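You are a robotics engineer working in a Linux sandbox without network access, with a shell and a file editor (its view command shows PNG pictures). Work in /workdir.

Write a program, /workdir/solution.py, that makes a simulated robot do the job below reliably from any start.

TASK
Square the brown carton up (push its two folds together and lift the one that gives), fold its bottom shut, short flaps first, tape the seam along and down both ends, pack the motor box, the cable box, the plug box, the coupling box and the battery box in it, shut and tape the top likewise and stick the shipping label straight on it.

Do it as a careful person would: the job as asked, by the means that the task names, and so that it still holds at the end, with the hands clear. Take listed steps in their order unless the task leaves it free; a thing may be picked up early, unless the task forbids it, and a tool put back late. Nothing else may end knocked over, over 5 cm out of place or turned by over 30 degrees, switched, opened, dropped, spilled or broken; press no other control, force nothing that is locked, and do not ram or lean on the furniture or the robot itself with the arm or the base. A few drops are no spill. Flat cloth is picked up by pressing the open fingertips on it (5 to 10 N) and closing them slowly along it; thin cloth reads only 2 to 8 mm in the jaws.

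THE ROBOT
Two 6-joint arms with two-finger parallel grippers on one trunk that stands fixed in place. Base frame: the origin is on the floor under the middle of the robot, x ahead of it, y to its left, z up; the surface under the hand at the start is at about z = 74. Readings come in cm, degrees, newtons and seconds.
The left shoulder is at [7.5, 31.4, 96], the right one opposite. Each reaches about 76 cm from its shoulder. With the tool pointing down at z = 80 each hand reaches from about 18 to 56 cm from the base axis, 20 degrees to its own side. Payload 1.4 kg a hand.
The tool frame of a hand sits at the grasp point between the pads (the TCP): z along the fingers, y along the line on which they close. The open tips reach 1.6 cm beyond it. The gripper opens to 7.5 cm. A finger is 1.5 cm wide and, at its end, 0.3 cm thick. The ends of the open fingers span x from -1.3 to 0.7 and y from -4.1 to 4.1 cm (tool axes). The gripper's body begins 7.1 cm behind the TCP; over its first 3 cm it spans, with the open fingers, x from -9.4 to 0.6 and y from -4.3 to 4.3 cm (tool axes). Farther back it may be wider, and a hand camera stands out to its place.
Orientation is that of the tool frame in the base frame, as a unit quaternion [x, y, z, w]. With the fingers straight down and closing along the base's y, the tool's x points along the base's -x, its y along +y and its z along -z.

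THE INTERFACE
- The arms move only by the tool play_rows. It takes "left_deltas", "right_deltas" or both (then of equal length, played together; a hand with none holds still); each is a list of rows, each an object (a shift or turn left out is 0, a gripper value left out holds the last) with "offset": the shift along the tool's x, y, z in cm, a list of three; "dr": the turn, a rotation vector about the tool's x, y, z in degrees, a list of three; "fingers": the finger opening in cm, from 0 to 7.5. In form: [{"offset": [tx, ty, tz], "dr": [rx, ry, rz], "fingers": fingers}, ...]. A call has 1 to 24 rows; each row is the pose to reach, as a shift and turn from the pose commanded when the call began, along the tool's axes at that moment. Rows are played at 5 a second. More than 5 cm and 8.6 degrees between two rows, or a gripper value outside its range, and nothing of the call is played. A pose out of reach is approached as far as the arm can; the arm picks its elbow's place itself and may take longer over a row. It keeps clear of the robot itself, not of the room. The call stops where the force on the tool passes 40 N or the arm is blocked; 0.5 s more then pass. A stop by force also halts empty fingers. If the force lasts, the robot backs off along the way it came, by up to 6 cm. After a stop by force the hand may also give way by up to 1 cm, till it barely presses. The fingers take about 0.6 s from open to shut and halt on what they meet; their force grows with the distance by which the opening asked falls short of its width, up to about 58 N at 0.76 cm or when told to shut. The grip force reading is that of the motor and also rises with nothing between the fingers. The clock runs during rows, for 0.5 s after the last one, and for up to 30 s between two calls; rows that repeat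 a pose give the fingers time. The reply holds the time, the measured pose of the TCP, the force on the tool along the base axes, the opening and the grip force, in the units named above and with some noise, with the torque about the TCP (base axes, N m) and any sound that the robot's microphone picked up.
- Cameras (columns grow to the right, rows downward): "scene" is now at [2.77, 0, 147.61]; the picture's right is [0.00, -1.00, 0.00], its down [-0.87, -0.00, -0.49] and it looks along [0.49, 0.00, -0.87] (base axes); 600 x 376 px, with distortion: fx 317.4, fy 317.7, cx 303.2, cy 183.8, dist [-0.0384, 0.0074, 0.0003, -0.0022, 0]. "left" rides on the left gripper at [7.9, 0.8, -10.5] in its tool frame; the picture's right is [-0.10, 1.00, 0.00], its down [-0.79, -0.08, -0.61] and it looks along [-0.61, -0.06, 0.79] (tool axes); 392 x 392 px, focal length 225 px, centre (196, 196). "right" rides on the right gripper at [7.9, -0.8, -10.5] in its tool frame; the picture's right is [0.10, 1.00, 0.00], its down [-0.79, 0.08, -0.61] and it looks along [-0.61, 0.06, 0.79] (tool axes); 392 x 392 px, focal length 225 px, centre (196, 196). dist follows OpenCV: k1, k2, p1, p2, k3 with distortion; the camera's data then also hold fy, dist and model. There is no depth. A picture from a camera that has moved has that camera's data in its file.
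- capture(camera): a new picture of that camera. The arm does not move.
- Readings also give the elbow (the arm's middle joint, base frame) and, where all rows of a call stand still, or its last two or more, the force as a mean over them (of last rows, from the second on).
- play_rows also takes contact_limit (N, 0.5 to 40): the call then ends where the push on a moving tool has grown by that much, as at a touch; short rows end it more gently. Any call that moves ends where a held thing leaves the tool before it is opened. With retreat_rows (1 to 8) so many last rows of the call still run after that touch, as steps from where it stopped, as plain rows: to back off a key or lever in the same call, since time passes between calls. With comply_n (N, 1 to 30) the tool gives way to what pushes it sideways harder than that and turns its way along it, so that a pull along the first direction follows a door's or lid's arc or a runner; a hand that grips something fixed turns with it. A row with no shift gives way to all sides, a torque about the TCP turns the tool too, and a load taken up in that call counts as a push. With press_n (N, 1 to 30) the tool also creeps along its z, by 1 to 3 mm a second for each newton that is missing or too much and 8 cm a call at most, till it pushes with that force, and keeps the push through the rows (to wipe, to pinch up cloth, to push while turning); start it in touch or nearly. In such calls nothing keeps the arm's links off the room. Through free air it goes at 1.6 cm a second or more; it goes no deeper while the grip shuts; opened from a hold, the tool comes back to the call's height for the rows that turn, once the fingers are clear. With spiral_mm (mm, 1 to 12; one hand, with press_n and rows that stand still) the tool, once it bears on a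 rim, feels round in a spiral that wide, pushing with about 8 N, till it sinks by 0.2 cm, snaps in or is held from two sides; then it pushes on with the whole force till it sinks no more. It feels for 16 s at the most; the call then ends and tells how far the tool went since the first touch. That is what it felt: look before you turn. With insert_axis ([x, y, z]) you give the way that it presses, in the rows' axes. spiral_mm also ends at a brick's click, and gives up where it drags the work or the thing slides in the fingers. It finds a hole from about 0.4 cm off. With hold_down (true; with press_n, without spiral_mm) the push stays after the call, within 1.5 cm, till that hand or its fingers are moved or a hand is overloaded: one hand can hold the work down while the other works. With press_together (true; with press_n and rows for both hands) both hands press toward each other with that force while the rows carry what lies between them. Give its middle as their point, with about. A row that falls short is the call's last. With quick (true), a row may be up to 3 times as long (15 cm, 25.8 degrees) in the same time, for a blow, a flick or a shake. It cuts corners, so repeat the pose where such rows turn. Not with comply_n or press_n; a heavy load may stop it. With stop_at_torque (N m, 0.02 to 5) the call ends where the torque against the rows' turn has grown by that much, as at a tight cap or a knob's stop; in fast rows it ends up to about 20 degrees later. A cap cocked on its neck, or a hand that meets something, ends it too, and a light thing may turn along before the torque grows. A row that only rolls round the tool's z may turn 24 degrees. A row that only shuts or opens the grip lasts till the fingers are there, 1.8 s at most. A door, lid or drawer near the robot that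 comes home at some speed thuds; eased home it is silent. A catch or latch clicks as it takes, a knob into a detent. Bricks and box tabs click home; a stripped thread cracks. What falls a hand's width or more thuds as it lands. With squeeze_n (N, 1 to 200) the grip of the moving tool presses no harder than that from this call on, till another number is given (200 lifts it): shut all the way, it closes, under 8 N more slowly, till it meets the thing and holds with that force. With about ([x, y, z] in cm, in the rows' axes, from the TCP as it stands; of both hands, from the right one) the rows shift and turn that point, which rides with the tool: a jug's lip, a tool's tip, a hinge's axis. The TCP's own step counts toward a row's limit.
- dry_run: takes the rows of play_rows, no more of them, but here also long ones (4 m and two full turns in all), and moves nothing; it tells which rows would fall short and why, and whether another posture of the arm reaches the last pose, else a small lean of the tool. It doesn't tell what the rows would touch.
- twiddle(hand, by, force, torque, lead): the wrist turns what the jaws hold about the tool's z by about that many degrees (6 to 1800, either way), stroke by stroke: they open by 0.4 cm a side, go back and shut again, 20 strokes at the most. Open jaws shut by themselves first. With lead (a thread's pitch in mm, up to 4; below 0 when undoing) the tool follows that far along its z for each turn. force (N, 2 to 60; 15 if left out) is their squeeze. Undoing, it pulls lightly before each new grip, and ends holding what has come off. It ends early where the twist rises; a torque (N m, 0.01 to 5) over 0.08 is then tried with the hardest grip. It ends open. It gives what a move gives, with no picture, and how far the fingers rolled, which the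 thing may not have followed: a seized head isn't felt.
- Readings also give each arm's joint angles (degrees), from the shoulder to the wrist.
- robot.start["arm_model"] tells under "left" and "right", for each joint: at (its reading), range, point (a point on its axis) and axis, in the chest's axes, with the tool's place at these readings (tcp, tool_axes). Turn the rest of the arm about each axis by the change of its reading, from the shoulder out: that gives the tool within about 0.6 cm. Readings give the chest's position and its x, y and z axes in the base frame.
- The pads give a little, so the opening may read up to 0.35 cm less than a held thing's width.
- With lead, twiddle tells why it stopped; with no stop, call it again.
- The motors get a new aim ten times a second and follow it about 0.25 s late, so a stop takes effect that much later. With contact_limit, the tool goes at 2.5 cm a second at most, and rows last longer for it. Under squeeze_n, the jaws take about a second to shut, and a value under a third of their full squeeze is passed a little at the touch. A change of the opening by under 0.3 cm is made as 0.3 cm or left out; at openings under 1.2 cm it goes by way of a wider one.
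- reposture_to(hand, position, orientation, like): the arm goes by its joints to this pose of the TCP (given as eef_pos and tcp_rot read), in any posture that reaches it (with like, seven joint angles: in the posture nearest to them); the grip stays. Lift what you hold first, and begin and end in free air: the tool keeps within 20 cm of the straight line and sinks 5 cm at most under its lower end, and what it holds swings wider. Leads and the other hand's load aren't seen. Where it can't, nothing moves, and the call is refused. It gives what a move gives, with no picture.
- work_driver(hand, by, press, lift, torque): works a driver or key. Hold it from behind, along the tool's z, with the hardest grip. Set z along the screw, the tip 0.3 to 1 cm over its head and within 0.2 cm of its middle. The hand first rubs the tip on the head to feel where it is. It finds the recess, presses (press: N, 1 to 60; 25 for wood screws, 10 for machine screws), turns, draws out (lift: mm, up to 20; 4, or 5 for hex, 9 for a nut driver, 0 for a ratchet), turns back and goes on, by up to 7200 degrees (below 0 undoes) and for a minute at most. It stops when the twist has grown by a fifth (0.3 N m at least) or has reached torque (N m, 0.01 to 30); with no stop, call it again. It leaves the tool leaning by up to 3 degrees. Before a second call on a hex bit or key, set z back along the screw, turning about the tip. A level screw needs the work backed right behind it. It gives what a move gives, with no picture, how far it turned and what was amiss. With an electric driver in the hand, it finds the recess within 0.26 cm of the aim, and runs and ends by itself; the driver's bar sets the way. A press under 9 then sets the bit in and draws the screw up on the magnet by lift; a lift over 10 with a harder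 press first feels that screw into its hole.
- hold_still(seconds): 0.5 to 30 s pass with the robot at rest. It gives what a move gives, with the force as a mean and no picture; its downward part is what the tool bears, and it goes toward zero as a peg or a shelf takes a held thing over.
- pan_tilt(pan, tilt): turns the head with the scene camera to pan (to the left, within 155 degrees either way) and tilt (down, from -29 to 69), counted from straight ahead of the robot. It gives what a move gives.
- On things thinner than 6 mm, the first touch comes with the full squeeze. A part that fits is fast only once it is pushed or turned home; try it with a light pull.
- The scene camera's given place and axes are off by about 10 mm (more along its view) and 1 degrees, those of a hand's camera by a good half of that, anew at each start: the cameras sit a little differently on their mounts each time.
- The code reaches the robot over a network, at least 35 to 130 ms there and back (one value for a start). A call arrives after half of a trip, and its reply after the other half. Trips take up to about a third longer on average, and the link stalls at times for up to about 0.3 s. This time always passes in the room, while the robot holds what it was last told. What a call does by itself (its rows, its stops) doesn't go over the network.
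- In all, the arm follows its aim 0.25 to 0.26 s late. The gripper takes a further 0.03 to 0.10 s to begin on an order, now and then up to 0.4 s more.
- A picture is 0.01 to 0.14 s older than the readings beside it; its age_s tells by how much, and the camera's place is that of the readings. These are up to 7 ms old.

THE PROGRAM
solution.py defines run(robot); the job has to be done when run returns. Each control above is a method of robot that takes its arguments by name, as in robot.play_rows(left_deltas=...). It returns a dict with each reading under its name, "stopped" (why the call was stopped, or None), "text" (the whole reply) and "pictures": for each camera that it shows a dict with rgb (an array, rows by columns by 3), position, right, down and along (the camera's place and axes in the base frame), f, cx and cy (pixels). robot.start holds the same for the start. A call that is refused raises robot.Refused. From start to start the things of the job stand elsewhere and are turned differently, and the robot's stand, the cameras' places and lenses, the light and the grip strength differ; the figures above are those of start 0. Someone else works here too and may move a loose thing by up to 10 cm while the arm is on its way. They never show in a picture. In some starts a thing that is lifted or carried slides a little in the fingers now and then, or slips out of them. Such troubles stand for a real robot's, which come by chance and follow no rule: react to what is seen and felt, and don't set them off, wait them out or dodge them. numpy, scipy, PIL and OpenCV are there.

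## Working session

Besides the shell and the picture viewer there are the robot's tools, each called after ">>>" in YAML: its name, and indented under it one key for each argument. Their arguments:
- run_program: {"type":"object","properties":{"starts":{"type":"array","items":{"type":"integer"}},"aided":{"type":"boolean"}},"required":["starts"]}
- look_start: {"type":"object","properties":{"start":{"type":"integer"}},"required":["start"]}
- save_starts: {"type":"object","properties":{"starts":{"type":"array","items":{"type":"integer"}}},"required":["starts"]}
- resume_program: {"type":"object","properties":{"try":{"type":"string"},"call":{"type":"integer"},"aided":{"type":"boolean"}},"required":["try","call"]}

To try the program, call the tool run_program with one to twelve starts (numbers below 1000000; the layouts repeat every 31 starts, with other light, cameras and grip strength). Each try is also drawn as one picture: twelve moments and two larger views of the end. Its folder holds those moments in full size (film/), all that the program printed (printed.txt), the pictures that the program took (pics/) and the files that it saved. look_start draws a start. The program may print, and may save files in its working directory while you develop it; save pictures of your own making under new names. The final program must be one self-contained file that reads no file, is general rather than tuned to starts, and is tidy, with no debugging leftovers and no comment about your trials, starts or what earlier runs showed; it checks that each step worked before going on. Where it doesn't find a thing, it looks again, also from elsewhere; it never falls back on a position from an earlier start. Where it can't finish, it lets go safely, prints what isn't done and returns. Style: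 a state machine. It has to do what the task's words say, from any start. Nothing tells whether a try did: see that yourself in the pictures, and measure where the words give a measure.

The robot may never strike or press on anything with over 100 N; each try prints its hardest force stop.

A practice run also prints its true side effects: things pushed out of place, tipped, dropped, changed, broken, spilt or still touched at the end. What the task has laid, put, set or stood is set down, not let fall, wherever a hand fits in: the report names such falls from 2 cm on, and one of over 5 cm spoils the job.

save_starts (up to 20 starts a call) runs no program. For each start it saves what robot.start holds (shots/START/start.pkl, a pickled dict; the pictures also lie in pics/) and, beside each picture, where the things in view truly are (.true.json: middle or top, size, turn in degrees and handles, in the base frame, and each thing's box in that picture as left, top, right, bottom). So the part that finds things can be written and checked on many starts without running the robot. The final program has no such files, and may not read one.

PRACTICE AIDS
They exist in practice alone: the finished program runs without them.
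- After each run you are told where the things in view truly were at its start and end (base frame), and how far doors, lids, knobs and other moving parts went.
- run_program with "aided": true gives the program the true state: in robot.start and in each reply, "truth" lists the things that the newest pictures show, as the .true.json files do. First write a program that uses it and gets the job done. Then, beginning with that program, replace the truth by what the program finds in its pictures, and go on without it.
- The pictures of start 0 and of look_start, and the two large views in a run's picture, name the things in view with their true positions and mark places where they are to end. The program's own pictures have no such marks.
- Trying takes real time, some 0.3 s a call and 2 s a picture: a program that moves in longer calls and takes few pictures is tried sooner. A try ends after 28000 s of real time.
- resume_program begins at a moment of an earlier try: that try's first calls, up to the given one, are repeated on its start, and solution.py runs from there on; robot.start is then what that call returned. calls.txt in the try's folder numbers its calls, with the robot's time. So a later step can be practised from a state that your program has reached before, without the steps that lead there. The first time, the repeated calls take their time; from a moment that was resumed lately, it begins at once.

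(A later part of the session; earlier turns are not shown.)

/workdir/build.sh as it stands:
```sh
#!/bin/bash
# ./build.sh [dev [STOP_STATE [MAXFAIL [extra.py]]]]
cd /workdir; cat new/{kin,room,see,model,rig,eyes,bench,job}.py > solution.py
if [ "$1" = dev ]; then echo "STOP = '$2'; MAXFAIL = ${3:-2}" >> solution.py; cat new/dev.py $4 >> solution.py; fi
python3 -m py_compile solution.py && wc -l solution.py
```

```bash
cd /workdir && ./build.sh && wc -l solution.py && grep -n -i -E "truth|aided|checkpoint|open\(|pickle|dev|run [0-9]|start [0-9]" solution.py | head -20
```

```text
2136 solution.py
2136 solution.py
```

>>> run_program:
  starts: [51,52,53,54,55,56,57,58,59,60,61]

```text
start 51: the program ran to its end; ended at 1661 s after 933 calls; force stops 0; side effects: none; picture: runs/157_start51/film.png
truly, at the start (base frame, cm): brown carton middle [39.3, -5.0, 74.2], turned 8.0 degrees; motor box middle [28.7, 28.0, 76.1], turned -90.0 degrees; brown carton inside top [40.0, -9.4, 82.8], turned 8.0 degrees; cable box middle [38.3, 23.1, 75.8], turned -87.0 degrees; plug box middle [67.3, 17.4, 75.6], turned 71.0 degrees; coupling box middle [56.9, 33.1, 76.0], turned -38.0 degrees; battery box middle [46.7, 28.3, 75.3], turned 9.0 degrees; shipping label middle [69.0, -45.6, 81.5], turned -110.0 degrees; brown carton left bottom flap middle [37.2, -14.4, 74.9], turned to 0.0 degrees (shut 90.0, open 0.0); brown carton left wall middle [35.9, -5.5, 74.9], turned to 2.0 degrees (shut 90.0, open 0.0); brown carton front bottom flap middle [40.7, -14.3, 74.2], turned to 0.0 degrees (shut 90.0, open 0.0); brown carton left top flap middle [34.6, 3.4, 74.9], turned to 0.0 degrees (shut 90.0, open 0.0); brown carton front top flap middle [38.0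, 4.3, 74.2], turned to 0.0 degrees (shut 90.0, open 0.0); brown carton back top flap middle [54.8, 6.7, 75.2], turned to 0.0 degrees (shut 90.0, open 0.0); brown carton back wall middle [56.1, -2.6, 75.2], turned to 178.0 degrees (shut 90.0, open 0.0); brown carton back bottom flap middle [57.5, -11.9, 75.2], turned to 0.0 degrees (shut 90.0, open 0.0)
truly, at the end (base frame, cm): brown carton middle [52.0, -5.0, 79.2], turned -158.0 degrees; shipping label middle [49.9, -0.5, 84.6], turned -69.0 degrees; red tape gun middle [50.8, -35.0, 76.7], turned 109.0 degrees
truly, parts that move: brown carton left bottom flap turns from 90 (shut) to 0 (open) degrees: 0 at the start, 0 to 157.8 on the way, 89.7 at the end; brown carton left wall turns from 90 (shut) to 0 (open) degrees: 2 at the start, 2 to 135 on the way, 87.7 at the end; brown carton front bottom flap turns from 90 (shut) to 0 (open) degrees: 0 at the start, -1.5 to 90.3 on the way, 90 at the end; brown carton left top flap turns from 90 (shut) to 0 (open) degrees: 0 at the start, -9 to 121.9 on the way, 89.9 at the end; brown carton front top flap turns from 90 (shut) to 0 (open) degrees: 0 at the start, -0.2 to 90.3 on the way, 90.1 at the end; brown carton back top flap turns from 90 (shut) to 0 (open) degrees: 0 at the start, 0 to 90.3 on the way, 90.1 at the end; brown carton back wall turns from 90 (shut) to 0 (open) degrees: 178 at the start, 45 to 178 on the way, 92.3 at the end; brown carton back bottom flap turns from 90 (shut) to 0 (open) degrees: 0 at the start, -1.5 to 90.3 on the way, 90 at the end
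Could not lay the tape gun ready: a move was cut short (stopped in row 6 (right hand): the held thing left the tool; the commanded pose is now the measured one).
Could not lay the tape gun ready: a move was cut short (stopped in row 1 (right hand): the held thing left the tool; the commanded pose is now the measured one).
Could not pack the boxes: the left hand cannot reach [44.  3. 84.].
Could not pack the boxes: the fingers have missed the coupling.
Could not tape the top: a move was cut short (stopped in row 7 (right hand): the held thing left the tool; the commanded pose is now the measured one).
Could not put the tape gun back: the gun is not to be seen.
Could not put the tape gun back: the gun is not to be seen.
Could not put the tape gun back: the gun is not to be seen.
Could not put the tape gun back: the gun is not to be seen.
Could not put the tape gun back: the gun is not to be seen.
Could not put the tape gun back: the gun is not to be seen.
Not done: put the tape gun back

start 52: the program ran to its end; ended at 1211 s after 657 calls; force stops 0; side effects: none; picture: runs/157_start52/film.png
truly, at the start (base frame, cm): brown carton middle [32.9, 6.4, 74.2], turned -65.0 degrees; motor box middle [27.1, 29.0, 76.1], turned -72.0 degrees; brown carton inside top [28.8, 4.5, 82.8], turned -65.0 degrees; cable box middle [40.8, 32.3, 75.8], turned -46.0 degrees; plug box middle [63.8, 4.4, 75.6], turned -103.0 degrees; coupling box middle [45.9, 48.6, 76.0], turned 15.0 degrees; battery box middle [55.0, 25.1, 75.3], turned 95.0 degrees; shipping label middle [73.1, -34.1, 81.5], turned -59.0 degrees; brown carton back bottom flap middle [31.5, -13.0, 75.2], turned to 0.0 degrees (shut 90.0, open 0.0); brown carton front bottom flap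 middle [24.4, 2.4, 74.2], turned to 0.0 degrees (shut 90.0, open 0.0); brown carton left bottom flap middle [23.2, 5.8, 74.9], turned to 0.0 degrees (shut 90.0, open 0.0); brown carton back wall middle [40.1, -9.0, 75.2], turned to 178.0 degrees (shut 90.0, open 0.0); brown carton left top flap middle [39.6, 13.4, 74.9], turned to 0.0 degrees (shut 90.0, open 0.0); brown carton left wall middle [31.4, 9.6, 74.9], turned to 2.0 degrees (shut 90.0, open 0.0); brown carton front top flap middle [41.4, 10.3, 74.2], turned to 0.0 degrees (shut 90.0, open 0.0); brown carton back top flap middle [48.6, -5.1, 75.2], turned to 0.0 degrees (shut 90.0, open 0.0)
truly, at the end (base frame, cm): shipping label middle [49.9, -0.9, 84.5], turned -70.0 degrees; red tape gun middle [46.0, -43.4, 76.9], turned -2.0 degrees
truly, parts that move: brown carton back bottom flap turns from 90 (shut) to 0 (open) degrees: 0 at the start, -1.6 to 90.2 on the way, 90 at the end; brown carton front bottom flap turns from 90 (shut) to 0 (open) degrees: 0 at the start, -1.5 to 90.3 on the way, 90 at the end; brown carton left bottom flap turns from 90 (shut) to 0 (open) degrees: 0 at the start, 0 to 159 on the way, 89.7 at the end; brown carton back wall turns from 90 (shut) to 0 (open) degrees: 178 at the start, 45 to 178 on the way, 92.3 at the end; brown carton left top flap turns from 90 (shut) to 0 (open) degrees: 0 at the start, 0 to 120.1 on the way, 89.9 at the end; brown carton left wall turns from 90 (shut) to 0 (open) degrees: 2 at the start, 2 to 135 on the way, 87.7 at the end; brown carton front top flap turns from 90 (shut) to 0 (open) degrees: 0 at the start, 0 to 90.3 on the way, 90.1 at the end; brown carton back top flap turns from 90 (shut) to 0 (open) degrees: 0 at the start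, -0.3 to 90.3 on the way, 90 at the end
Could not pack the boxes: the fingers have missed the battery.
The carton is packed, taped and labelled.

start 53: the program ran to its end; ended at 1607 s after 864 calls; force stops 0; side effects: none; picture: runs/157_start53/film.png
truly, at the start (base frame, cm): motor box middle [33.1, 39.3, 76.1], turned -110.0 degrees; brown carton inside top [50.2, 14.1, 82.8], turned -114.0 degrees; cable box middle [50.9, 45.3, 75.8], turned -107.0 degrees; plug box middle [53.0, 33.1, 75.6], turned -165.0 degrees; coupling box middle [66.1, 39.3, 76.0], turned 79.0 degrees; battery box middle [65.9, 53.5, 75.3], turned 16.0 degrees; shipping label middle [76.5, -24.9, 81.5], turned -118.0 degrees; brown carton back bottom flap middle [38.7, 0.6, 75.2], turned to 0.0 degrees (shut 90.0, open 0.0); brown carton back wall middle [47.3, -3.2, 75.2], turned to 178.0 degrees (shut 90.0, open 0.0); brown carton front bottom flap middle [45.7, 16.1, 74.2], turned to 0.0 degrees (shut 90.0, open 0.0); brown carton left bottom flap middle [47.4, 19.2, 74.9], turned to 0.0 degrees (shut 90.0, open 0.0); brown carton back top flap middle [55.9, -7.0, 75.2], turned to 0.0 degrees (shut 90.0, open 0.0); brown carton left wall middle [55.7, 15.5, 74.9], turned to 2.0 degrees (shut 90.0, open 0.0); brown carton front top flap middle [62.8, 8.5, 74.2], turned to 0.0 degrees (shut 90.0, open 0.0); brown carton left top flap middle [63.9, 11.9, 74.9], turned to 0.0 degrees (shut 90.0, open 0.0)
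truly, at the end (base frame, cm): brown carton middle [52.3, -4.9, 79.2], turned -157.0 degrees; shipping label middle [50.3, 0.2, 84.5], turned -68.0 degrees; red tape gun middle [52.1, -34.1, 76.9], turned 14.0 degrees
truly, parts that move: brown carton back bottom flap turns from 90 (shut) to 0 (open) degrees: 0 at the start, 0 to 90.3 on the way, 90 at the end; brown carton back wall turns from 90 (shut) to 0 (open) degrees: 178 at the start, 45 to 178 on the way, 92.3 at the end; brown carton front bottom flap turns from 90 (shut) to 0 (open) degrees: 0 at the start, 0 to 90.4 on the way, 90 at the end; brown carton left bottom flap turns from 90 (shut) to 0 (open) degrees: 0 at the start, 0 to 158.5 on the way, 89.7 at the end; brown carton back top flap turns from 90 (shut) to 0 (open) degrees: 0 at the start, -0.4 to 90.3 on the way, 90 at the end; brown carton left wall turns from 90 (shut) to 0 (open) degrees: 2 at the start, 2 to 135 on the way, 87.7 at the end; brown carton front top flap turns from 90 (shut) to 0 (open) degrees: 0 at the start, 0 to 90.3 on the way, 90 at the end; brown carton left top flap turns from 90 (shut) to 0 (open) degrees: 0 at the start, -24.9 to 122.6 on the way, 89.8 at the end
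Could not fold the top's long flaps: a move was cut short (out of reach).
Could not fold the top's long flaps: a move was cut short (out of reach).
Could not tape the top: a move was cut short (stopped in row 12 (right hand): the arm was blocked (hand on something outside); the commanded pose is now the measured one).
Could not tape the top: a move was cut short (stopped in row 11 (right hand): the arm was blocked (hand on something outside); the commanded pose is now the measured one).
Could not tape the top: a move was cut short (stopped in row 11 (right hand): the arm was blocked (hand on something outside); the commanded pose is now the measured one).
The carton is packed, taped and labelled.

start 54: the program ran to its end; ended at 1370 s after 734 calls; force stops 0; side effects: none; picture: runs/157_start54/film.png
truly, at the start (base frame, cm): brown carton middle [49.0, -1.5, 74.2], turned -90.0 degrees; motor box middle [39.0, 32.3, 76.1], turned -10.0 degrees; brown carton inside top [44.5, -1.5, 82.8], turned -90.0 degrees; cable box middle [68.8, 2.4, 75.8], turned -116.0 degrees; plug box middle [69.5, 16.3, 75.6], turned -129.0 degrees; coupling box middle [58.8, 36.0, 76.0], turned 69.0 degrees; battery box middle [51.3, 21.8, 75.3], turned 87.0 degrees; shipping label middle [74.5, -43.0, 81.5], turned -90.0 degrees; brown carton back bottom flap middle [39.6, -18.5, 75.2], turned to 0.0 degrees (shut 90.0, open 0.0); brown carton front bottom flap middle [39.6, -1.5, 74.2], turned to 0.0 degrees (shut 90.0, open 0.0); brown carton left bottom flap middle [40.0, 2.0, 74.9], turned to 0.0 degrees (shut 90.0, open 0.0); brown carton back wall middle [49.0, -18.5, 75.2], turned to 178.0 degrees (shut 90.0, open 0.0); brown carton left wall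 middle [49.0, 2.0, 74.9], turned to 2.0 degrees (shut 90.0, open 0.0); brown carton back top flap middle [58.4, -18.5, 75.2], turned to 0.0 degrees (shut 90.0, open 0.0); brown carton front top flap middle [58.4, -1.5, 74.2], turned to 0.0 degrees (shut 90.0, open 0.0); brown carton left top flap middle [58.0, 2.0, 74.9], turned to 0.0 degrees (shut 90.0, open 0.0)
truly, at the end (base frame, cm): brown carton middle [52.1, -5.0, 79.2], turned -159.0 degrees; shipping label middle [49.6, -0.9, 84.5], turned -70.0 degrees; red tape gun middle [50.1, -45.5, 76.9], turned 11.0 degrees
truly, parts that move: brown carton back bottom flap turns from 90 (shut) to 0 (open) degrees: 0 at the start, 0 to 90.3 on the way, 90 at the end; brown carton front bottom flap turns from 90 (shut) to 0 (open) degrees: 0 at the start, 0 to 90.4 on the way, 90 at the end; brown carton left bottom flap turns from 90 (shut) to 0 (open) degrees: 0 at the start, -0.4 to 159 on the way, 89.7 at the end; brown carton back wall turns from 90 (shut) to 0 (open) degrees: 178 at the start, 45 to 178 on the way, 90.8 at the end; brown carton left wall turns from 90 (shut) to 0 (open) degrees: 2 at the start, 2 to 135 on the way, 89.2 at the end; brown carton back top flap turns from 90 (shut) to 0 (open) degrees: 0 at the start, 0 to 90.3 on the way, 89.6 at the end; brown carton front top flap turns from 90 (shut) to 0 (open) degrees: 0 at the start, -0.1 to 90.3 on the way, 90.1 at the end; brown carton left top flap turns from 90 (shut) to 0 (open) degrees: 0 at the start, -1.4 to 123.5 on the way, 89.8 at the end
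Could not make room for the carton: the battery is no longer where it was.
The carton is packed, taped and labelled.

start 55: the program ran to its end; ended at 1149 s after 594 calls; force stops 0; side effects: none; picture: runs/157_start55/film.png
truly, at the start (base frame, cm): brown carton middle [43.1, 5.8, 74.2], turned -102.0 degrees; motor box middle [41.4, 31.0, 76.1], turned -30.0 degrees; brown carton inside top [38.8, 6.7, 82.8], turned -102.0 degrees; cable box middle [33.7, 46.2, 75.8], turned -149.0 degrees; plug box middle [62.2, 3.7, 75.6], turned 159.0 degrees; coupling box middle [56.3, 42.2, 76.0], turned 132.0 degrees; battery box middle [61.8, 28.3, 75.3], turned 70.0 degrees; shipping label middle [65.9, -36.9, 81.5], turned -99.0 degrees; brown carton back bottom flap middle [30.5, -8.9, 75.2], turned to 0.0 degrees (shut 90.0, open 0.0); brown carton front bottom flap middle [34.0, 7.7, 74.2], turned to 0.0 degrees (shut 90.0, open 0.0); brown carton back wall middle [39.7, -10.8, 75.2], turned to 178.0 degrees (shut 90.0, open 0.0); brown carton left bottom flap middle [35.1, 11.1, 74.9], turned to 0.0 degrees (shut 90.0, open 0.0); brown carton left wall middle [43.9, 9.2, 74.9], turned to 2.0 degrees (shut 90.0, open 0.0); brown carton back top flap middle [48.8, -12.8, 75.2], turned to 0.0 degrees (shut 90.0, open 0.0); brown carton front top flap middle [52.3, 3.9, 74.2], turned to 0.0 degrees (shut 90.0, open 0.0); brown carton left top flap middle [52.7, 7.4, 74.9], turned to 0.0 degrees (shut 90.0, open 0.0)
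truly, at the end (base frame, cm): brown carton middle [51.8, -5.4, 79.2], turned -157.0 degrees; shipping label middle [49.7, -1.0, 84.5], turned -69.0 degrees; red tape gun middle [41.5, -39.1, 76.9], turned 32.0 degrees
truly, parts that move: brown carton back bottom flap turns from 90 (shut) to 0 (open) degrees: 0 at the start, -1.7 to 90.4 on the way, 90 at the end; brown carton front bottom flap turns from 90 (shut) to 0 (open) degrees: 0 at the start, -1.5 to 90.3 on the way, 90 at the end; brown carton back wall turns from 90 (shut) to 0 (open) degrees: 178 at the start, 45 to 178 on the way, 89.5 at the end; brown carton left bottom flap turns from 90 (shut) to 0 (open) degrees: 0 at the start, 0 to 157.1 on the way, 89.7 at the end; brown carton left wall turns from 90 (shut) to 0 (open) degrees: 2 at the start, 2 to 135 on the way, 90.5 at the end; brown carton back top flap turns from 90 (shut) to 0 (open) degrees: 0 at the start, 0 to 90.3 on the way, 90.1 at the end; brown carton front top flap turns from 90 (shut) to 0 (open) degrees: 0 at the start, -0.1 to 90.3 on the way, 90.1 at the end; brown carton left top flap turns from 90 (shut) to 0 (open) degrees: 0 at the start, -0.4 to 119 on the way, 89.9 at the end
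The carton is packed, taped and labelled.

start 56: the program ran to its end; ended at 1185 s after 625 calls; force stops 0; side effects: none; picture: runs/157_start56/film.png
truly, at the start (base frame, cm): motor box middle [59.6, 31.0, 76.1], turned 41.0 degrees; brown carton inside top [26.7, 6.6, 82.8], turned -75.0 degrees; cable box middle [43.1, 33.4, 75.8], turned -50.0 degrees; plug box middle [62.4, 9.4, 75.6], turned -74.0 degrees; coupling box middle [41.1, 48.0, 76.0], turned -99.0 degrees; battery box middle [52.6, 48.8, 75.3], turned 43.0 degrees; brown carton front bottom flap middle [22.0, 5.3, 74.2], turned to 0.0 degrees (shut 90.0, open 0.0); brown carton left bottom flap middle [21.4, 8.8, 74.9], turned to 0.0 degrees (shut 90.0, open 0.0); brown carton back bottom flap middle [26.4, -11.1, 75.2], turned to 0.0 degrees (shut 90.0, open 0.0); brown carton left wall middle [30.1, 11.1, 74.9], turned to 2.0 degrees (shut 90.0, open 0.0); brown carton back wall middle [35.5, -8.6, 75.2], turned to 178.0 degrees (shut 90.0, open 0.0); brown carton front top flap middle [40.1, 10.2, 74.2], turned to 0.0 degrees (shut 90.0, open 0.0); brown carton left top flap middle [38.8, 13.5, 74.9], turned to 0.0 degrees (shut 90.0, open 0.0); brown carton back top flap middle [44.5, -6.2, 75.2], turned to 0.0 degrees (shut 90.0, open 0.0); red tape gun middle [41.5, -35.6, 76.9], turned 21.0 degrees
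truly, at the end (base frame, cm): brown carton middle [52.0, -5.1, 79.2], turned -158.0 degrees; shipping label middle [49.5, -0.8, 84.5], turned -69.0 degrees; red tape gun middle [41.8, -35.5, 76.9], turned 21.0 degrees
truly, parts that move: brown carton front bottom flap turns from 90 (shut) to 0 (open) degrees: 0 at the start, 0 to 90.3 on the way, 90 at the end; brown carton left bottom flap turns from 90 (shut) to 0 (open) degrees: 0 at the start, 0 to 154.4 on the way, 89.7 at the end; brown carton back bottom flap turns from 90 (shut) to 0 (open) degrees: 0 at the start, 0 to 90.3 on the way, 90 at the end; brown carton left wall turns from 90 (shut) to 0 (open) degrees: 2 at the start, 2 to 135 on the way, 87.8 at the end; brown carton back wall turns from 90 (shut) to 0 (open) degrees: 178 at the start, 45 to 178 on the way, 92.2 at the end; brown carton front top flap turns from 90 (shut) to 0 (open) degrees: 0 at the start, -0.1 to 90.3 on the way, 90.1 at the end; brown carton left top flap turns from 90 (shut) to 0 (open) degrees: 0 at the start, 0 to 122 on the way, 89.9 at the end; brown carton back top flap turns from 90 (shut) to 0 (open) degrees: 0 at the start, -0.1 to 90.3 on the way, 90.1 at the end
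The carton is packed, taped and labelled.

start 57: the program ran to its end; ended at 1196 s after 627 calls; force stops 1, the hardest at 40 N; side effects: none; picture: runs/157_start57/film.png
truly, at the start (base frame, cm): brown carton middle [30.9, 11.6, 74.2], turned -82.0 degrees; motor box middle [28.3, 33.2, 76.1], turned -26.0 degrees; brown carton inside top [26.5, 11.0, 82.8], turned -82.0 degrees; cable box middle [45.2, 32.7, 75.8], turned -168.0 degrees; plug box middle [58.1, 26.0, 75.6], turned 8.0 degrees; coupling box middle [65.6, 15.6, 76.0], turned -132.0 degrees; battery box middle [42.8, 48.5, 75.3], turned 80.0 degrees; shipping label middle [68.8, -28.1, 81.5], turned -106.0 degrees; brown carton back bottom flap middle [24.0, -6.5, 75.2], turned to 0.0 degrees (shut 90.0, open 0.0); brown carton back wall middle [33.3, -5.2, 75.2], turned to 178.0 degrees (shut 90.0, open 0.0); brown carton front bottom flap middle [21.6, 10.3, 74.2], turned to 0.0 degrees (shut 90.0, open 0.0); brown carton left bottom flap middle [21.5, 13.8, 74.9], turned to 0.0 degrees (shut 90.0, open 0.0); brown carton left wall middle [30.4, 15.1, 74.9], turned to 2.0 degrees (shut 90.0, open 0.0); brown carton back top flap middle [42.6, -3.9, 75.2], turned to 0.0 degrees (shut 90.0, open 0.0); brown carton front top flap middle [40.2, 12.9, 74.2], turned to 0.0 degrees (shut 90.0, open 0.0); brown carton left top flap middle [39.3, 16.3, 74.9], turned to 0.0 degrees (shut 90.0, open 0.0)
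truly, at the end (base frame, cm): brown carton middle [52.4, -4.9, 79.2], turned -157.0 degrees; shipping label middle [50.1, -0.5, 84.5], turned -68.0 degrees; red tape gun middle [42.5, -27.2, 76.9], turned 17.0 degrees
truly, parts that move: brown carton back bottom flap turns from 90 (shut) to 0 (open) degrees: 0 at the start, -0.1 to 90.1 on the way, 90 at the end; brown carton back wall turns from 90 (shut) to 0 (open) degrees: 178 at the start, 45 to 178 on the way, 92.3 at the end; brown carton front bottom flap turns from 90 (shut) to 0 (open) degrees: 0 at the start, 0 to 90.4 on the way, 90 at the end; brown carton left bottom flap turns from 90 (shut) to 0 (open) degrees: 0 at the start, 0 to 158.1 on the way, 89.7 at the end; brown carton left wall turns from 90 (shut) to 0 (open) degrees: 2 at the start, 2 to 135 on the way, 87.7 at the end; brown carton back top flap turns from 90 (shut) to 0 (open) degrees: 0 at the start, -0.7 to 90.3 on the way, 90.1 at the end; brown carton front top flap turns from 90 (shut) to 0 (open) degrees: 0 at the start, -0.2 to 90.3 on the way, 90.1 at the end; brown carton left top flap turns from 90 (shut) to 0 (open) degrees: 0 at the start, 0 to 118.8 on the way, 89.9 at the end
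Could not stick the label on: a move was cut short (stopped in row 3 (right hand): the force on the tool passed its limit at 40 N (the readings are from after the stop); the commanded pose is now the measured one).
The carton is packed, taped and labelled.

start 58: the program ran to its end; ended at 1587 s after 826 calls; force stops 0; side effects: none; picture: runs/157_start58/film.png
truly, at the start (base frame, cm): motor box middle [34.3, 30.7, 76.1], turned 20.0 degrees; brown carton inside top [46.2, 6.3, 82.8], turned -105.0 degrees; cable box middle [53.8, 26.3, 75.8], turned 164.0 degrees; plug box middle [74.5, 16.4, 75.6], turned -166.0 degrees; coupling box middle [59.3, 44.8, 76.0], turned 54.0 degrees; battery box middle [54.4, 35.9, 75.3], turned -144.0 degrees; shipping label middle [77.3, -32.6, 81.5], turned -75.0 degrees; brown carton back bottom flap middle [37.1, -8.8, 75.2], turned to 0.0 degrees (shut 90.0, open 0.0); brown carton back wall middle [46.1, -11.2, 75.2], turned to 178.0 degrees (shut 90.0, open 0.0); brown carton front bottom flap middle [41.4, 7.6, 74.2], turned to 0.0 degrees (shut 90.0, open 0.0); brown carton left bottom flap middle [42.7, 10.9, 74.9], turned to 0.0 degrees (shut 90.0, open 0.0); brown carton left wall middle [51.4, 8.6, 74.9], turned to 2.0 degrees (shut 90.0, open 0.0); brown carton back top flap middle [55.2, -13.6, 75.2], turned to 0.0 degrees (shut 90.0, open 0.0); brown carton front top flap middle [59.6, 2.8, 74.2], turned to 0.0 degrees (shut 90.0, open 0.0); brown carton left top flap middle [60.1, 6.3, 74.9], turned to 0.0 degrees (shut 90.0, open 0.0); red tape gun middle [51.0, -35.7, 76.9], turned 6.0 degrees
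truly, at the end (base frame, cm): brown carton middle [51.8, -5.3, 79.2], turned -160.0 degrees; shipping label middle [49.8, -0.7, 84.5], turned -71.0 degrees; red tape gun middle [42.1, -32.7, 76.7], turned 33.0 degrees
truly, parts that move: brown carton back bottom flap turns from 90 (shut) to 0 (open) degrees: 0 at the start, 0 to 90.4 on the way, 90 at the end; brown carton back wall turns from 90 (shut) to 0 (open) degrees: 178 at the start, 45 to 178 on the way, 90.2 at the end; brown carton front bottom flap turns from 90 (shut) to 0 (open) degrees: 0 at the start, 0 to 90.4 on the way, 90 at the end; brown carton left bottom flap turns from 90 (shut) to 0 (open) degrees: 0 at the start, -0.5 to 158.5 on the way, 89.7 at the end; brown carton left wall turns from 90 (shut) to 0 (open) degrees: 2 at the start, 2 to 135 on the way, 89.8 at the end; brown carton back top flap turns from 90 (shut) to 0 (open) degrees: 0 at the start, 0 to 90.3 on the way, 89.9 at the end; brown carton front top flap turns from 90 (shut) to 0 (open) degrees: 0 at the start, -0.3 to 90.3 on the way, 90.1 at the end; brown carton left top flap turns from 90 (shut) to 0 (open) degrees: 0 at the start, -6 to 121.5 on the way, 89.9 at the end
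Could not square the carton up: its folds do not give.
Could not tape the top: a move was cut short (stopped in row 1 (right hand): the held thing left the tool; the commanded pose is now the measured one).
Could not put the tape gun back: the gun is not to be seen.
Could not put the tape gun back: the gun is not to be seen.
Could not put the tape gun back: the gun is not to be seen.
Could not put the tape gun back: the gun is not to be seen.
Could not put the tape gun back: the gun is not to be seen.
Could not put the tape gun back: the gun is not to be seen.
Not done: put the tape gun back

start 59: the program ran to its end; ended at 1193 s after 646 calls; force stops 0; side effects: none; picture: runs/157_start59/film.png
truly, at the start (base frame, cm): brown carton middle [33.7, -3.3, 74.2], turned -74.0 degrees; motor box middle [46.0, 26.4, 76.1], turned 15.0 degrees; brown carton inside top [29.4, -4.5, 82.8], turned -74.0 degrees; cable box middle [70.4, 23.7, 75.8], turned -3.0 degrees; plug box middle [41.4, 16.3, 75.6], turned -128.0 degrees; coupling box middle [30.4, 33.8, 76.0], turned -92.0 degrees; battery box middle [59.8, 7.1, 75.3], turned 168.0 degrees; brown carton front bottom flap middle [24.6, -5.9, 74.2], turned to 0.0 degrees (shut 90.0, open 0.0); brown carton back wall middle [38.3, -19.7, 75.2], turned to 178.0 degrees (shut 90.0, open 0.0); brown carton left wall middle [32.7, 0.1, 74.9], turned to 2.0 degrees (shut 90.0, open 0.0); brown carton back bottom flap middle [29.3, -22.2, 75.2], turned to 0.0 degrees (shut 90.0, open 0.0); brown carton left bottom flap middle [24.1, -2.4, 74.9], turned to 0.0 degrees (shut 90.0, open 0.0); brown carton front top flap middle [42.7, -0.7, 74.2], turned to 0.0 degrees (shut 90.0, open 0.0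); brown carton left top flap middle [41.4, 2.5, 74.9], turned to 0.0 degrees (shut 90.0, open 0.0); brown carton back top flap middle [47.3, -17.1, 75.2], turned to 0.0 degrees (shut 90.0, open 0.0); red tape gun middle [40.6, -46.7, 76.9], turned 20.0 degrees
truly, at the end (base frame, cm): brown carton middle [51.6, -5.0, 79.2], turned -159.0 degrees; shipping label middle [49.6, -0.7, 84.5], turned -69.0 degrees; red tape gun middle [40.6, -46.6, 76.9], turned 20.0 degrees; label feeder middle [65.4, -48.5, 77.7], turned -82.0 degrees
truly, parts that move: brown carton front bottom flap turns from 90 (shut) to 0 (open) degrees: 0 at the start, -1.6 to 90.4 on the way, 90 at the end; brown carton back wall turns from 90 (shut) to 0 (open) degrees: 178 at the start, 45 to 178 on the way, 90.9 at the end; brown carton left wall turns from 90 (shut) to 0 (open) degrees: 2 at the start, 2 to 135 on the way, 89.1 at the end; brown carton back bottom flap turns from 90 (shut) to 0 (open) degrees: 0 at the start, -1.7 to 90.3 on the way, 90 at the end; brown carton left bottom flap turns from 90 (shut) to 0 (open) degrees: 0 at the start, 0 to 158.5 on the way, 89.7 at the end; brown carton front top flap turns from 90 (shut) to 0 (open) degrees: 0 at the start, 0 to 90.3 on the way, 90.1 at the end; brown carton left top flap turns from 90 (shut) to 0 (open) degrees: 0 at the start, -3.1 to 123.2 on the way, 89.9 at the end; brown carton back top flap turns from 90 (shut) to 0 (open) degrees: 0 at the start, 0 to 90.3 on the way, 90 at the end
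The carton is packed, taped and labelled.

start 60: the program ran to its end; ended at 1260 s after 673 calls; force stops 0; side effects: none; picture: runs/157_start60/film.png
truly, at the start (base frame, cm): brown carton middle [32.4, 2.3, 74.2], turned -62.0 degrees; motor box middle [29.0, 26.3, 76.1], turned -96.0 degrees; brown carton inside top [28.4, 0.2, 82.8], turned -62.0 degrees; cable box middle [43.0, 36.1, 75.8], turned 125.0 degrees; plug box middle [58.5, 10.3, 75.6], turned 100.0 degrees; coupling box middle [67.3, 7.3, 76.0], turned 125.0 degrees; battery box middle [48.2, 19.0, 75.3], turned -117.0 degrees; brown carton front bottom flap middle [24.1, -2.1, 74.2], turned to 0.0 degrees (shut 90.0, open 0.0); brown carton left bottom flap middle [22.8, 1.2, 74.9], turned to 0.0 degrees (shut 90.0, open 0.0); brown carton left wall middle [30.7, 5.4, 74.9], turned to 2.0 degrees (shut 90.0, open 0.0); brown carton back bottom flap middle [32.0, -17.1, 75.2], turned to 0.0 degrees (shut 90.0, open 0.0); brown carton back wall middle [40.3, -12.7, 75.2], turned to 178.0 degrees (shut 90.0, open 0.0); brown carton left top flap middle [38.7, 9.6, 74.9], turned to 0.0 degrees (shut 90.0, open 0.0); brown carton front top flap middle [40.7, 6.7, 74.2], turned to 0.0 degrees (shut 90.0, open 0.0); brown carton back top flap middle [48.6, -8.3, 75.2], turned to 0.0 degrees (shut 90.0, open 0.0); red tape gun middle [42.7, -39.5, 76.9], turned 13.0 degrees
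truly, at the end (base frame, cm): brown carton middle [51.7, -5.3, 79.2], turned -158.0 degrees; shipping label middle [49.7, -0.7, 84.5], turned -69.0 degrees; red tape gun middle [42.9, -39.6, 76.9], turned 13.0 degrees
truly, parts that move: brown carton front bottom flap turns from 90 (shut) to 0 (open) degrees: 0 at the start, -0.9 to 90.4 on the way, 90 at the end; brown carton left bottom flap turns from 90 (shut) to 0 (open) degrees: 0 at the start, 0 to 156.8 on the way, 89.7 at the end; brown carton left wall turns from 90 (shut) to 0 (open) degrees: 2 at the start, 2 to 135 on the way, 89.8 at the end; brown carton back bottom flap turns from 90 (shut) to 0 (open) degrees: 0 at the start, -1.3 to 90.3 on the way, 90 at the end; brown carton back wall turns from 90 (shut) to 0 (open) degrees: 178 at the start, 45 to 178 on the way, 90.1 at the end; brown carton left top flap turns from 90 (shut) to 0 (open) degrees: 0 at the start, -26.6 to 121.3 on the way, 89.9 at the end; brown carton front top flap turns from 90 (shut) to 0 (open) degrees: 0 at the start, 0 to 90.3 on the way, 90.1 at the end; brown carton back top flap turns from 90 (shut) to 0 (open) degrees: 0 at the start, -0.1 to 90.3 on the way, 90.1 at the end
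Could not make room for the carton: the fingers have missed the battery.
The carton is packed, taped and labelled.

start 61: the program ran to its end; ended at 1268 s after 684 calls; force stops 0; side effects: none; picture: runs/157_start61/film.png
truly, at the start (base frame, cm): brown carton middle [30.7, 14.2, 74.2], turned -89.0 degrees; motor box middle [27.8, 34.0, 76.1], turned 13.0 degrees; brown carton inside top [26.2, 14.2, 82.8], turned -89.0 degrees; cable box middle [39.1, 46.9, 75.8], turned 2.0 degrees; plug box middle [59.7, 36.7, 75.6], turned -62.0 degrees; coupling box middle [52.0, 25.9, 76.0], turned -68.0 degrees; battery box middle [42.5, 32.6, 75.3], turned 87.0 degrees; shipping label middle [67.0, -26.3, 81.5], turned -60.0 degrees; brown carton back wall middle [31.0, -2.7, 75.2], turned to 178.0 degrees (shut 90.0, open 0.0); brown carton back bottom flap middle [21.6, -2.9, 75.2], turned to 0.0 degrees (shut 90.0, open 0.0); brown carton back top flap middle [40.4, -2.5, 75.2], turned to 0.0 degrees (shut 90.0, open 0.0); brown carton front bottom flap middle [21.3, 14.1, 74.2], turned to 0.0 degrees (shut 90.0, open 0.0); brown carton left wall middle [30.6, 17.8, 74.9], turned to 2.0 degrees (shut 90.0, open 0.0); brown carton left bottom flap middle [21.6, 17.6, 74.9], turned to 0.0 degrees (shut 90.0, open 0.0); brown carton front top flap middle [40.1, 14.4, 74.2], turned to 0.0 degrees (shut 90.0, open 0.0); brown carton left top flap middle [39.6, 17.9, 74.9], turned to 0.0 degrees (shut 90.0, open 0.0)
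truly, at the end (base frame, cm): brown carton middle [51.8, -5.2, 79.2], turned -157.0 degrees; shipping label middle [49.7, -0.7, 84.5], turned -68.0 degrees; red tape gun middle [40.0, -33.4, 76.9], turned 15.0 degrees
truly, parts that move: brown carton back wall turns from 90 (shut) to 0 (open) degrees: 178 at the start, 45 to 178 on the way, 92.2 at the end; brown carton back bottom flap turns from 90 (shut) to 0 (open) degrees: 0 at the start, -1.5 to 90.3 on the way, 90 at the end; brown carton back top flap turns from 90 (shut) to 0 (open) degrees: 0 at the start, 0 to 90.3 on the way, 89.9 at the end; brown carton front bottom flap turns from 90 (shut) to 0 (open) degrees: 0 at the start, -1.5 to 90.4 on the way, 90 at the end; brown carton left wall turns from 90 (shut) to 0 (open) degrees: 2 at the start, 2 to 135 on the way, 87.9 at the end; brown carton left bottom flap turns from 90 (shut) to 0 (open) degrees: 0 at the start, 0 to 157.8 on the way, 89.7 at the end; brown carton front top flap turns from 90 (shut) to 0 (open) degrees: 0 at the start, -0.3 to 90.3 on the way, 90.2 at the end; brown carton left top flap turns from 90 (shut) to 0 (open) degrees: 0 at the start, 0 to 123.4 on the way, 89.9 at the end
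Could not pack the boxes: the left hand cannot reach [45.  3. 84.].
Could not pack the boxes: the left hand cannot reach [45.  3. 85.].
Could not pack the boxes: the left hand cannot reach [41. -3. 85.].
The carton is packed, taped and labelled.
```

```bash
cd /workdir && ls runs/157_start51 runs/157_start51/pics | tail -30 && grep -n "def \|^class " new/job.py
```

```text
912_right.json
912_right.png
916_right.json
916_right.png
919_right.json
919_right.png
922_right.json
922_right.png
925_right.json
925_right.png
928_right.json
928_right.png
936_scene.json
936_scene.png
939_right.json
939_right.png
943_right.json
943_right.png
947_right.json
947_right.png
951_right.json
951_right.png
954_right.json
954_right.png
957_right.json
957_right.png
960_right.json
960_right.png
963_right.json
963_right.png
3:def flap_path(C, flap, keys, angles, force, along=0):
18:def box_grip(size, lean, offset, heading=0):
24:def box_grips(size, leans):
30:def gun_grip(lean, along, depth, heading):
36:class Job:
62:    def __init__(self, robot):
69:    def run(self):
78:    def step(self):
93:    def calibrate(self):
99:    def survey(self):
105:    def site(self):
112:    def elbow_room(self, name, T, site):
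120:    def stage_gun(self):
126:        def merit(G):
136:    def gun_way(self, goal):
140:        def rate(T):
151:    def move_gun(self, goal, *tolerance):
165:    def clear(self):
184:    def distance(self, name):
187:    def rearrange(self, needed, wanted, loose, site):
209:    def lane(self, path, opening, hand="left", swell=1.0):
213:    def packing_grip(self, name, B):
221:    def rate_grip(self, B, grip, width, skip):
225:    def spare_reach(self, name, B):
228:    def grips(self, name, skip, least=5):
236:    def restage(self, name, site, makeshift=False):
257:    def route(self, name, veer, steps):
269:    def drawing(self, name):
280:        def hook(off, aside, lean, roll):
293:    def draw_in(self, name, path, goal):
306:    def laid_out(self):
309:    def sheet(self, share):
313:    def turning(self):
316:    def sliding(self):
318:        def way(h, frames, half, along, pitch):
323:        def hold(share, along):
333:    def slide(self):
346:    def squaring(self, x, y, yaw, corner):
368:    def square(self):
376:        def go(part, step=1.2):
399:    def clamping(self, half, stations, cant=0.0):
410:        def way(h, angle):
421:    def clamp(self, rate, ways, detour=()):
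429:        def go(part, step, shifts=(NONE,)):
443:    def swing(self, half, start, stop, foot, ahead, sense=1):
456:    def move_carton(self, place, skew=15):
462:        def plan(C, E, half, line, share):
476:    def turn_over(self):
488:    def true_up(self):
495:        def way(h, lean):
501:        def go(part, opening):
514:    def fold(self, C, work, angles, force, extra=None):
519:    def before_flaps(self, C, work):
524:    def check_folded(self, work, most=2.5):
529:    def crease(self, C, work, angles, force, rest, most=2.5):
543:    def leave_flaps(self, C, work, angle, rest):
548:    def bottom_short(self):
559:    def bottom_long(self):
565:    def tape(self):
576:        def gun_at(x, z, pitch):
580:        def roll(*keys):
588:        def left_at(x, y, z, heading, lean):
620:    def check_tape(self):
632:    def tape_bottom(self):
636:    def turn_upright(self):
647:    def way_in(self, slot, grip, opening):
661:    def pack(self):
694:    def sinks(self, T):
705:    def note_packed(self, name, B):
710:    def top_short(self):
720:    def top_long(self):
729:        def brace(z, y=3.6):
752:    def tape_top(self):
756:    def stuck_label(self):
763:    def rub(self, top, *points, force=5):
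767:    def label(self):
775:        def grip(heading, roll):
778:        def taking(*hold):
781:        def laying(heading, roll):
806:    def rub_label(self):
820:    def return_gun(self):
825:def run(robot):
```

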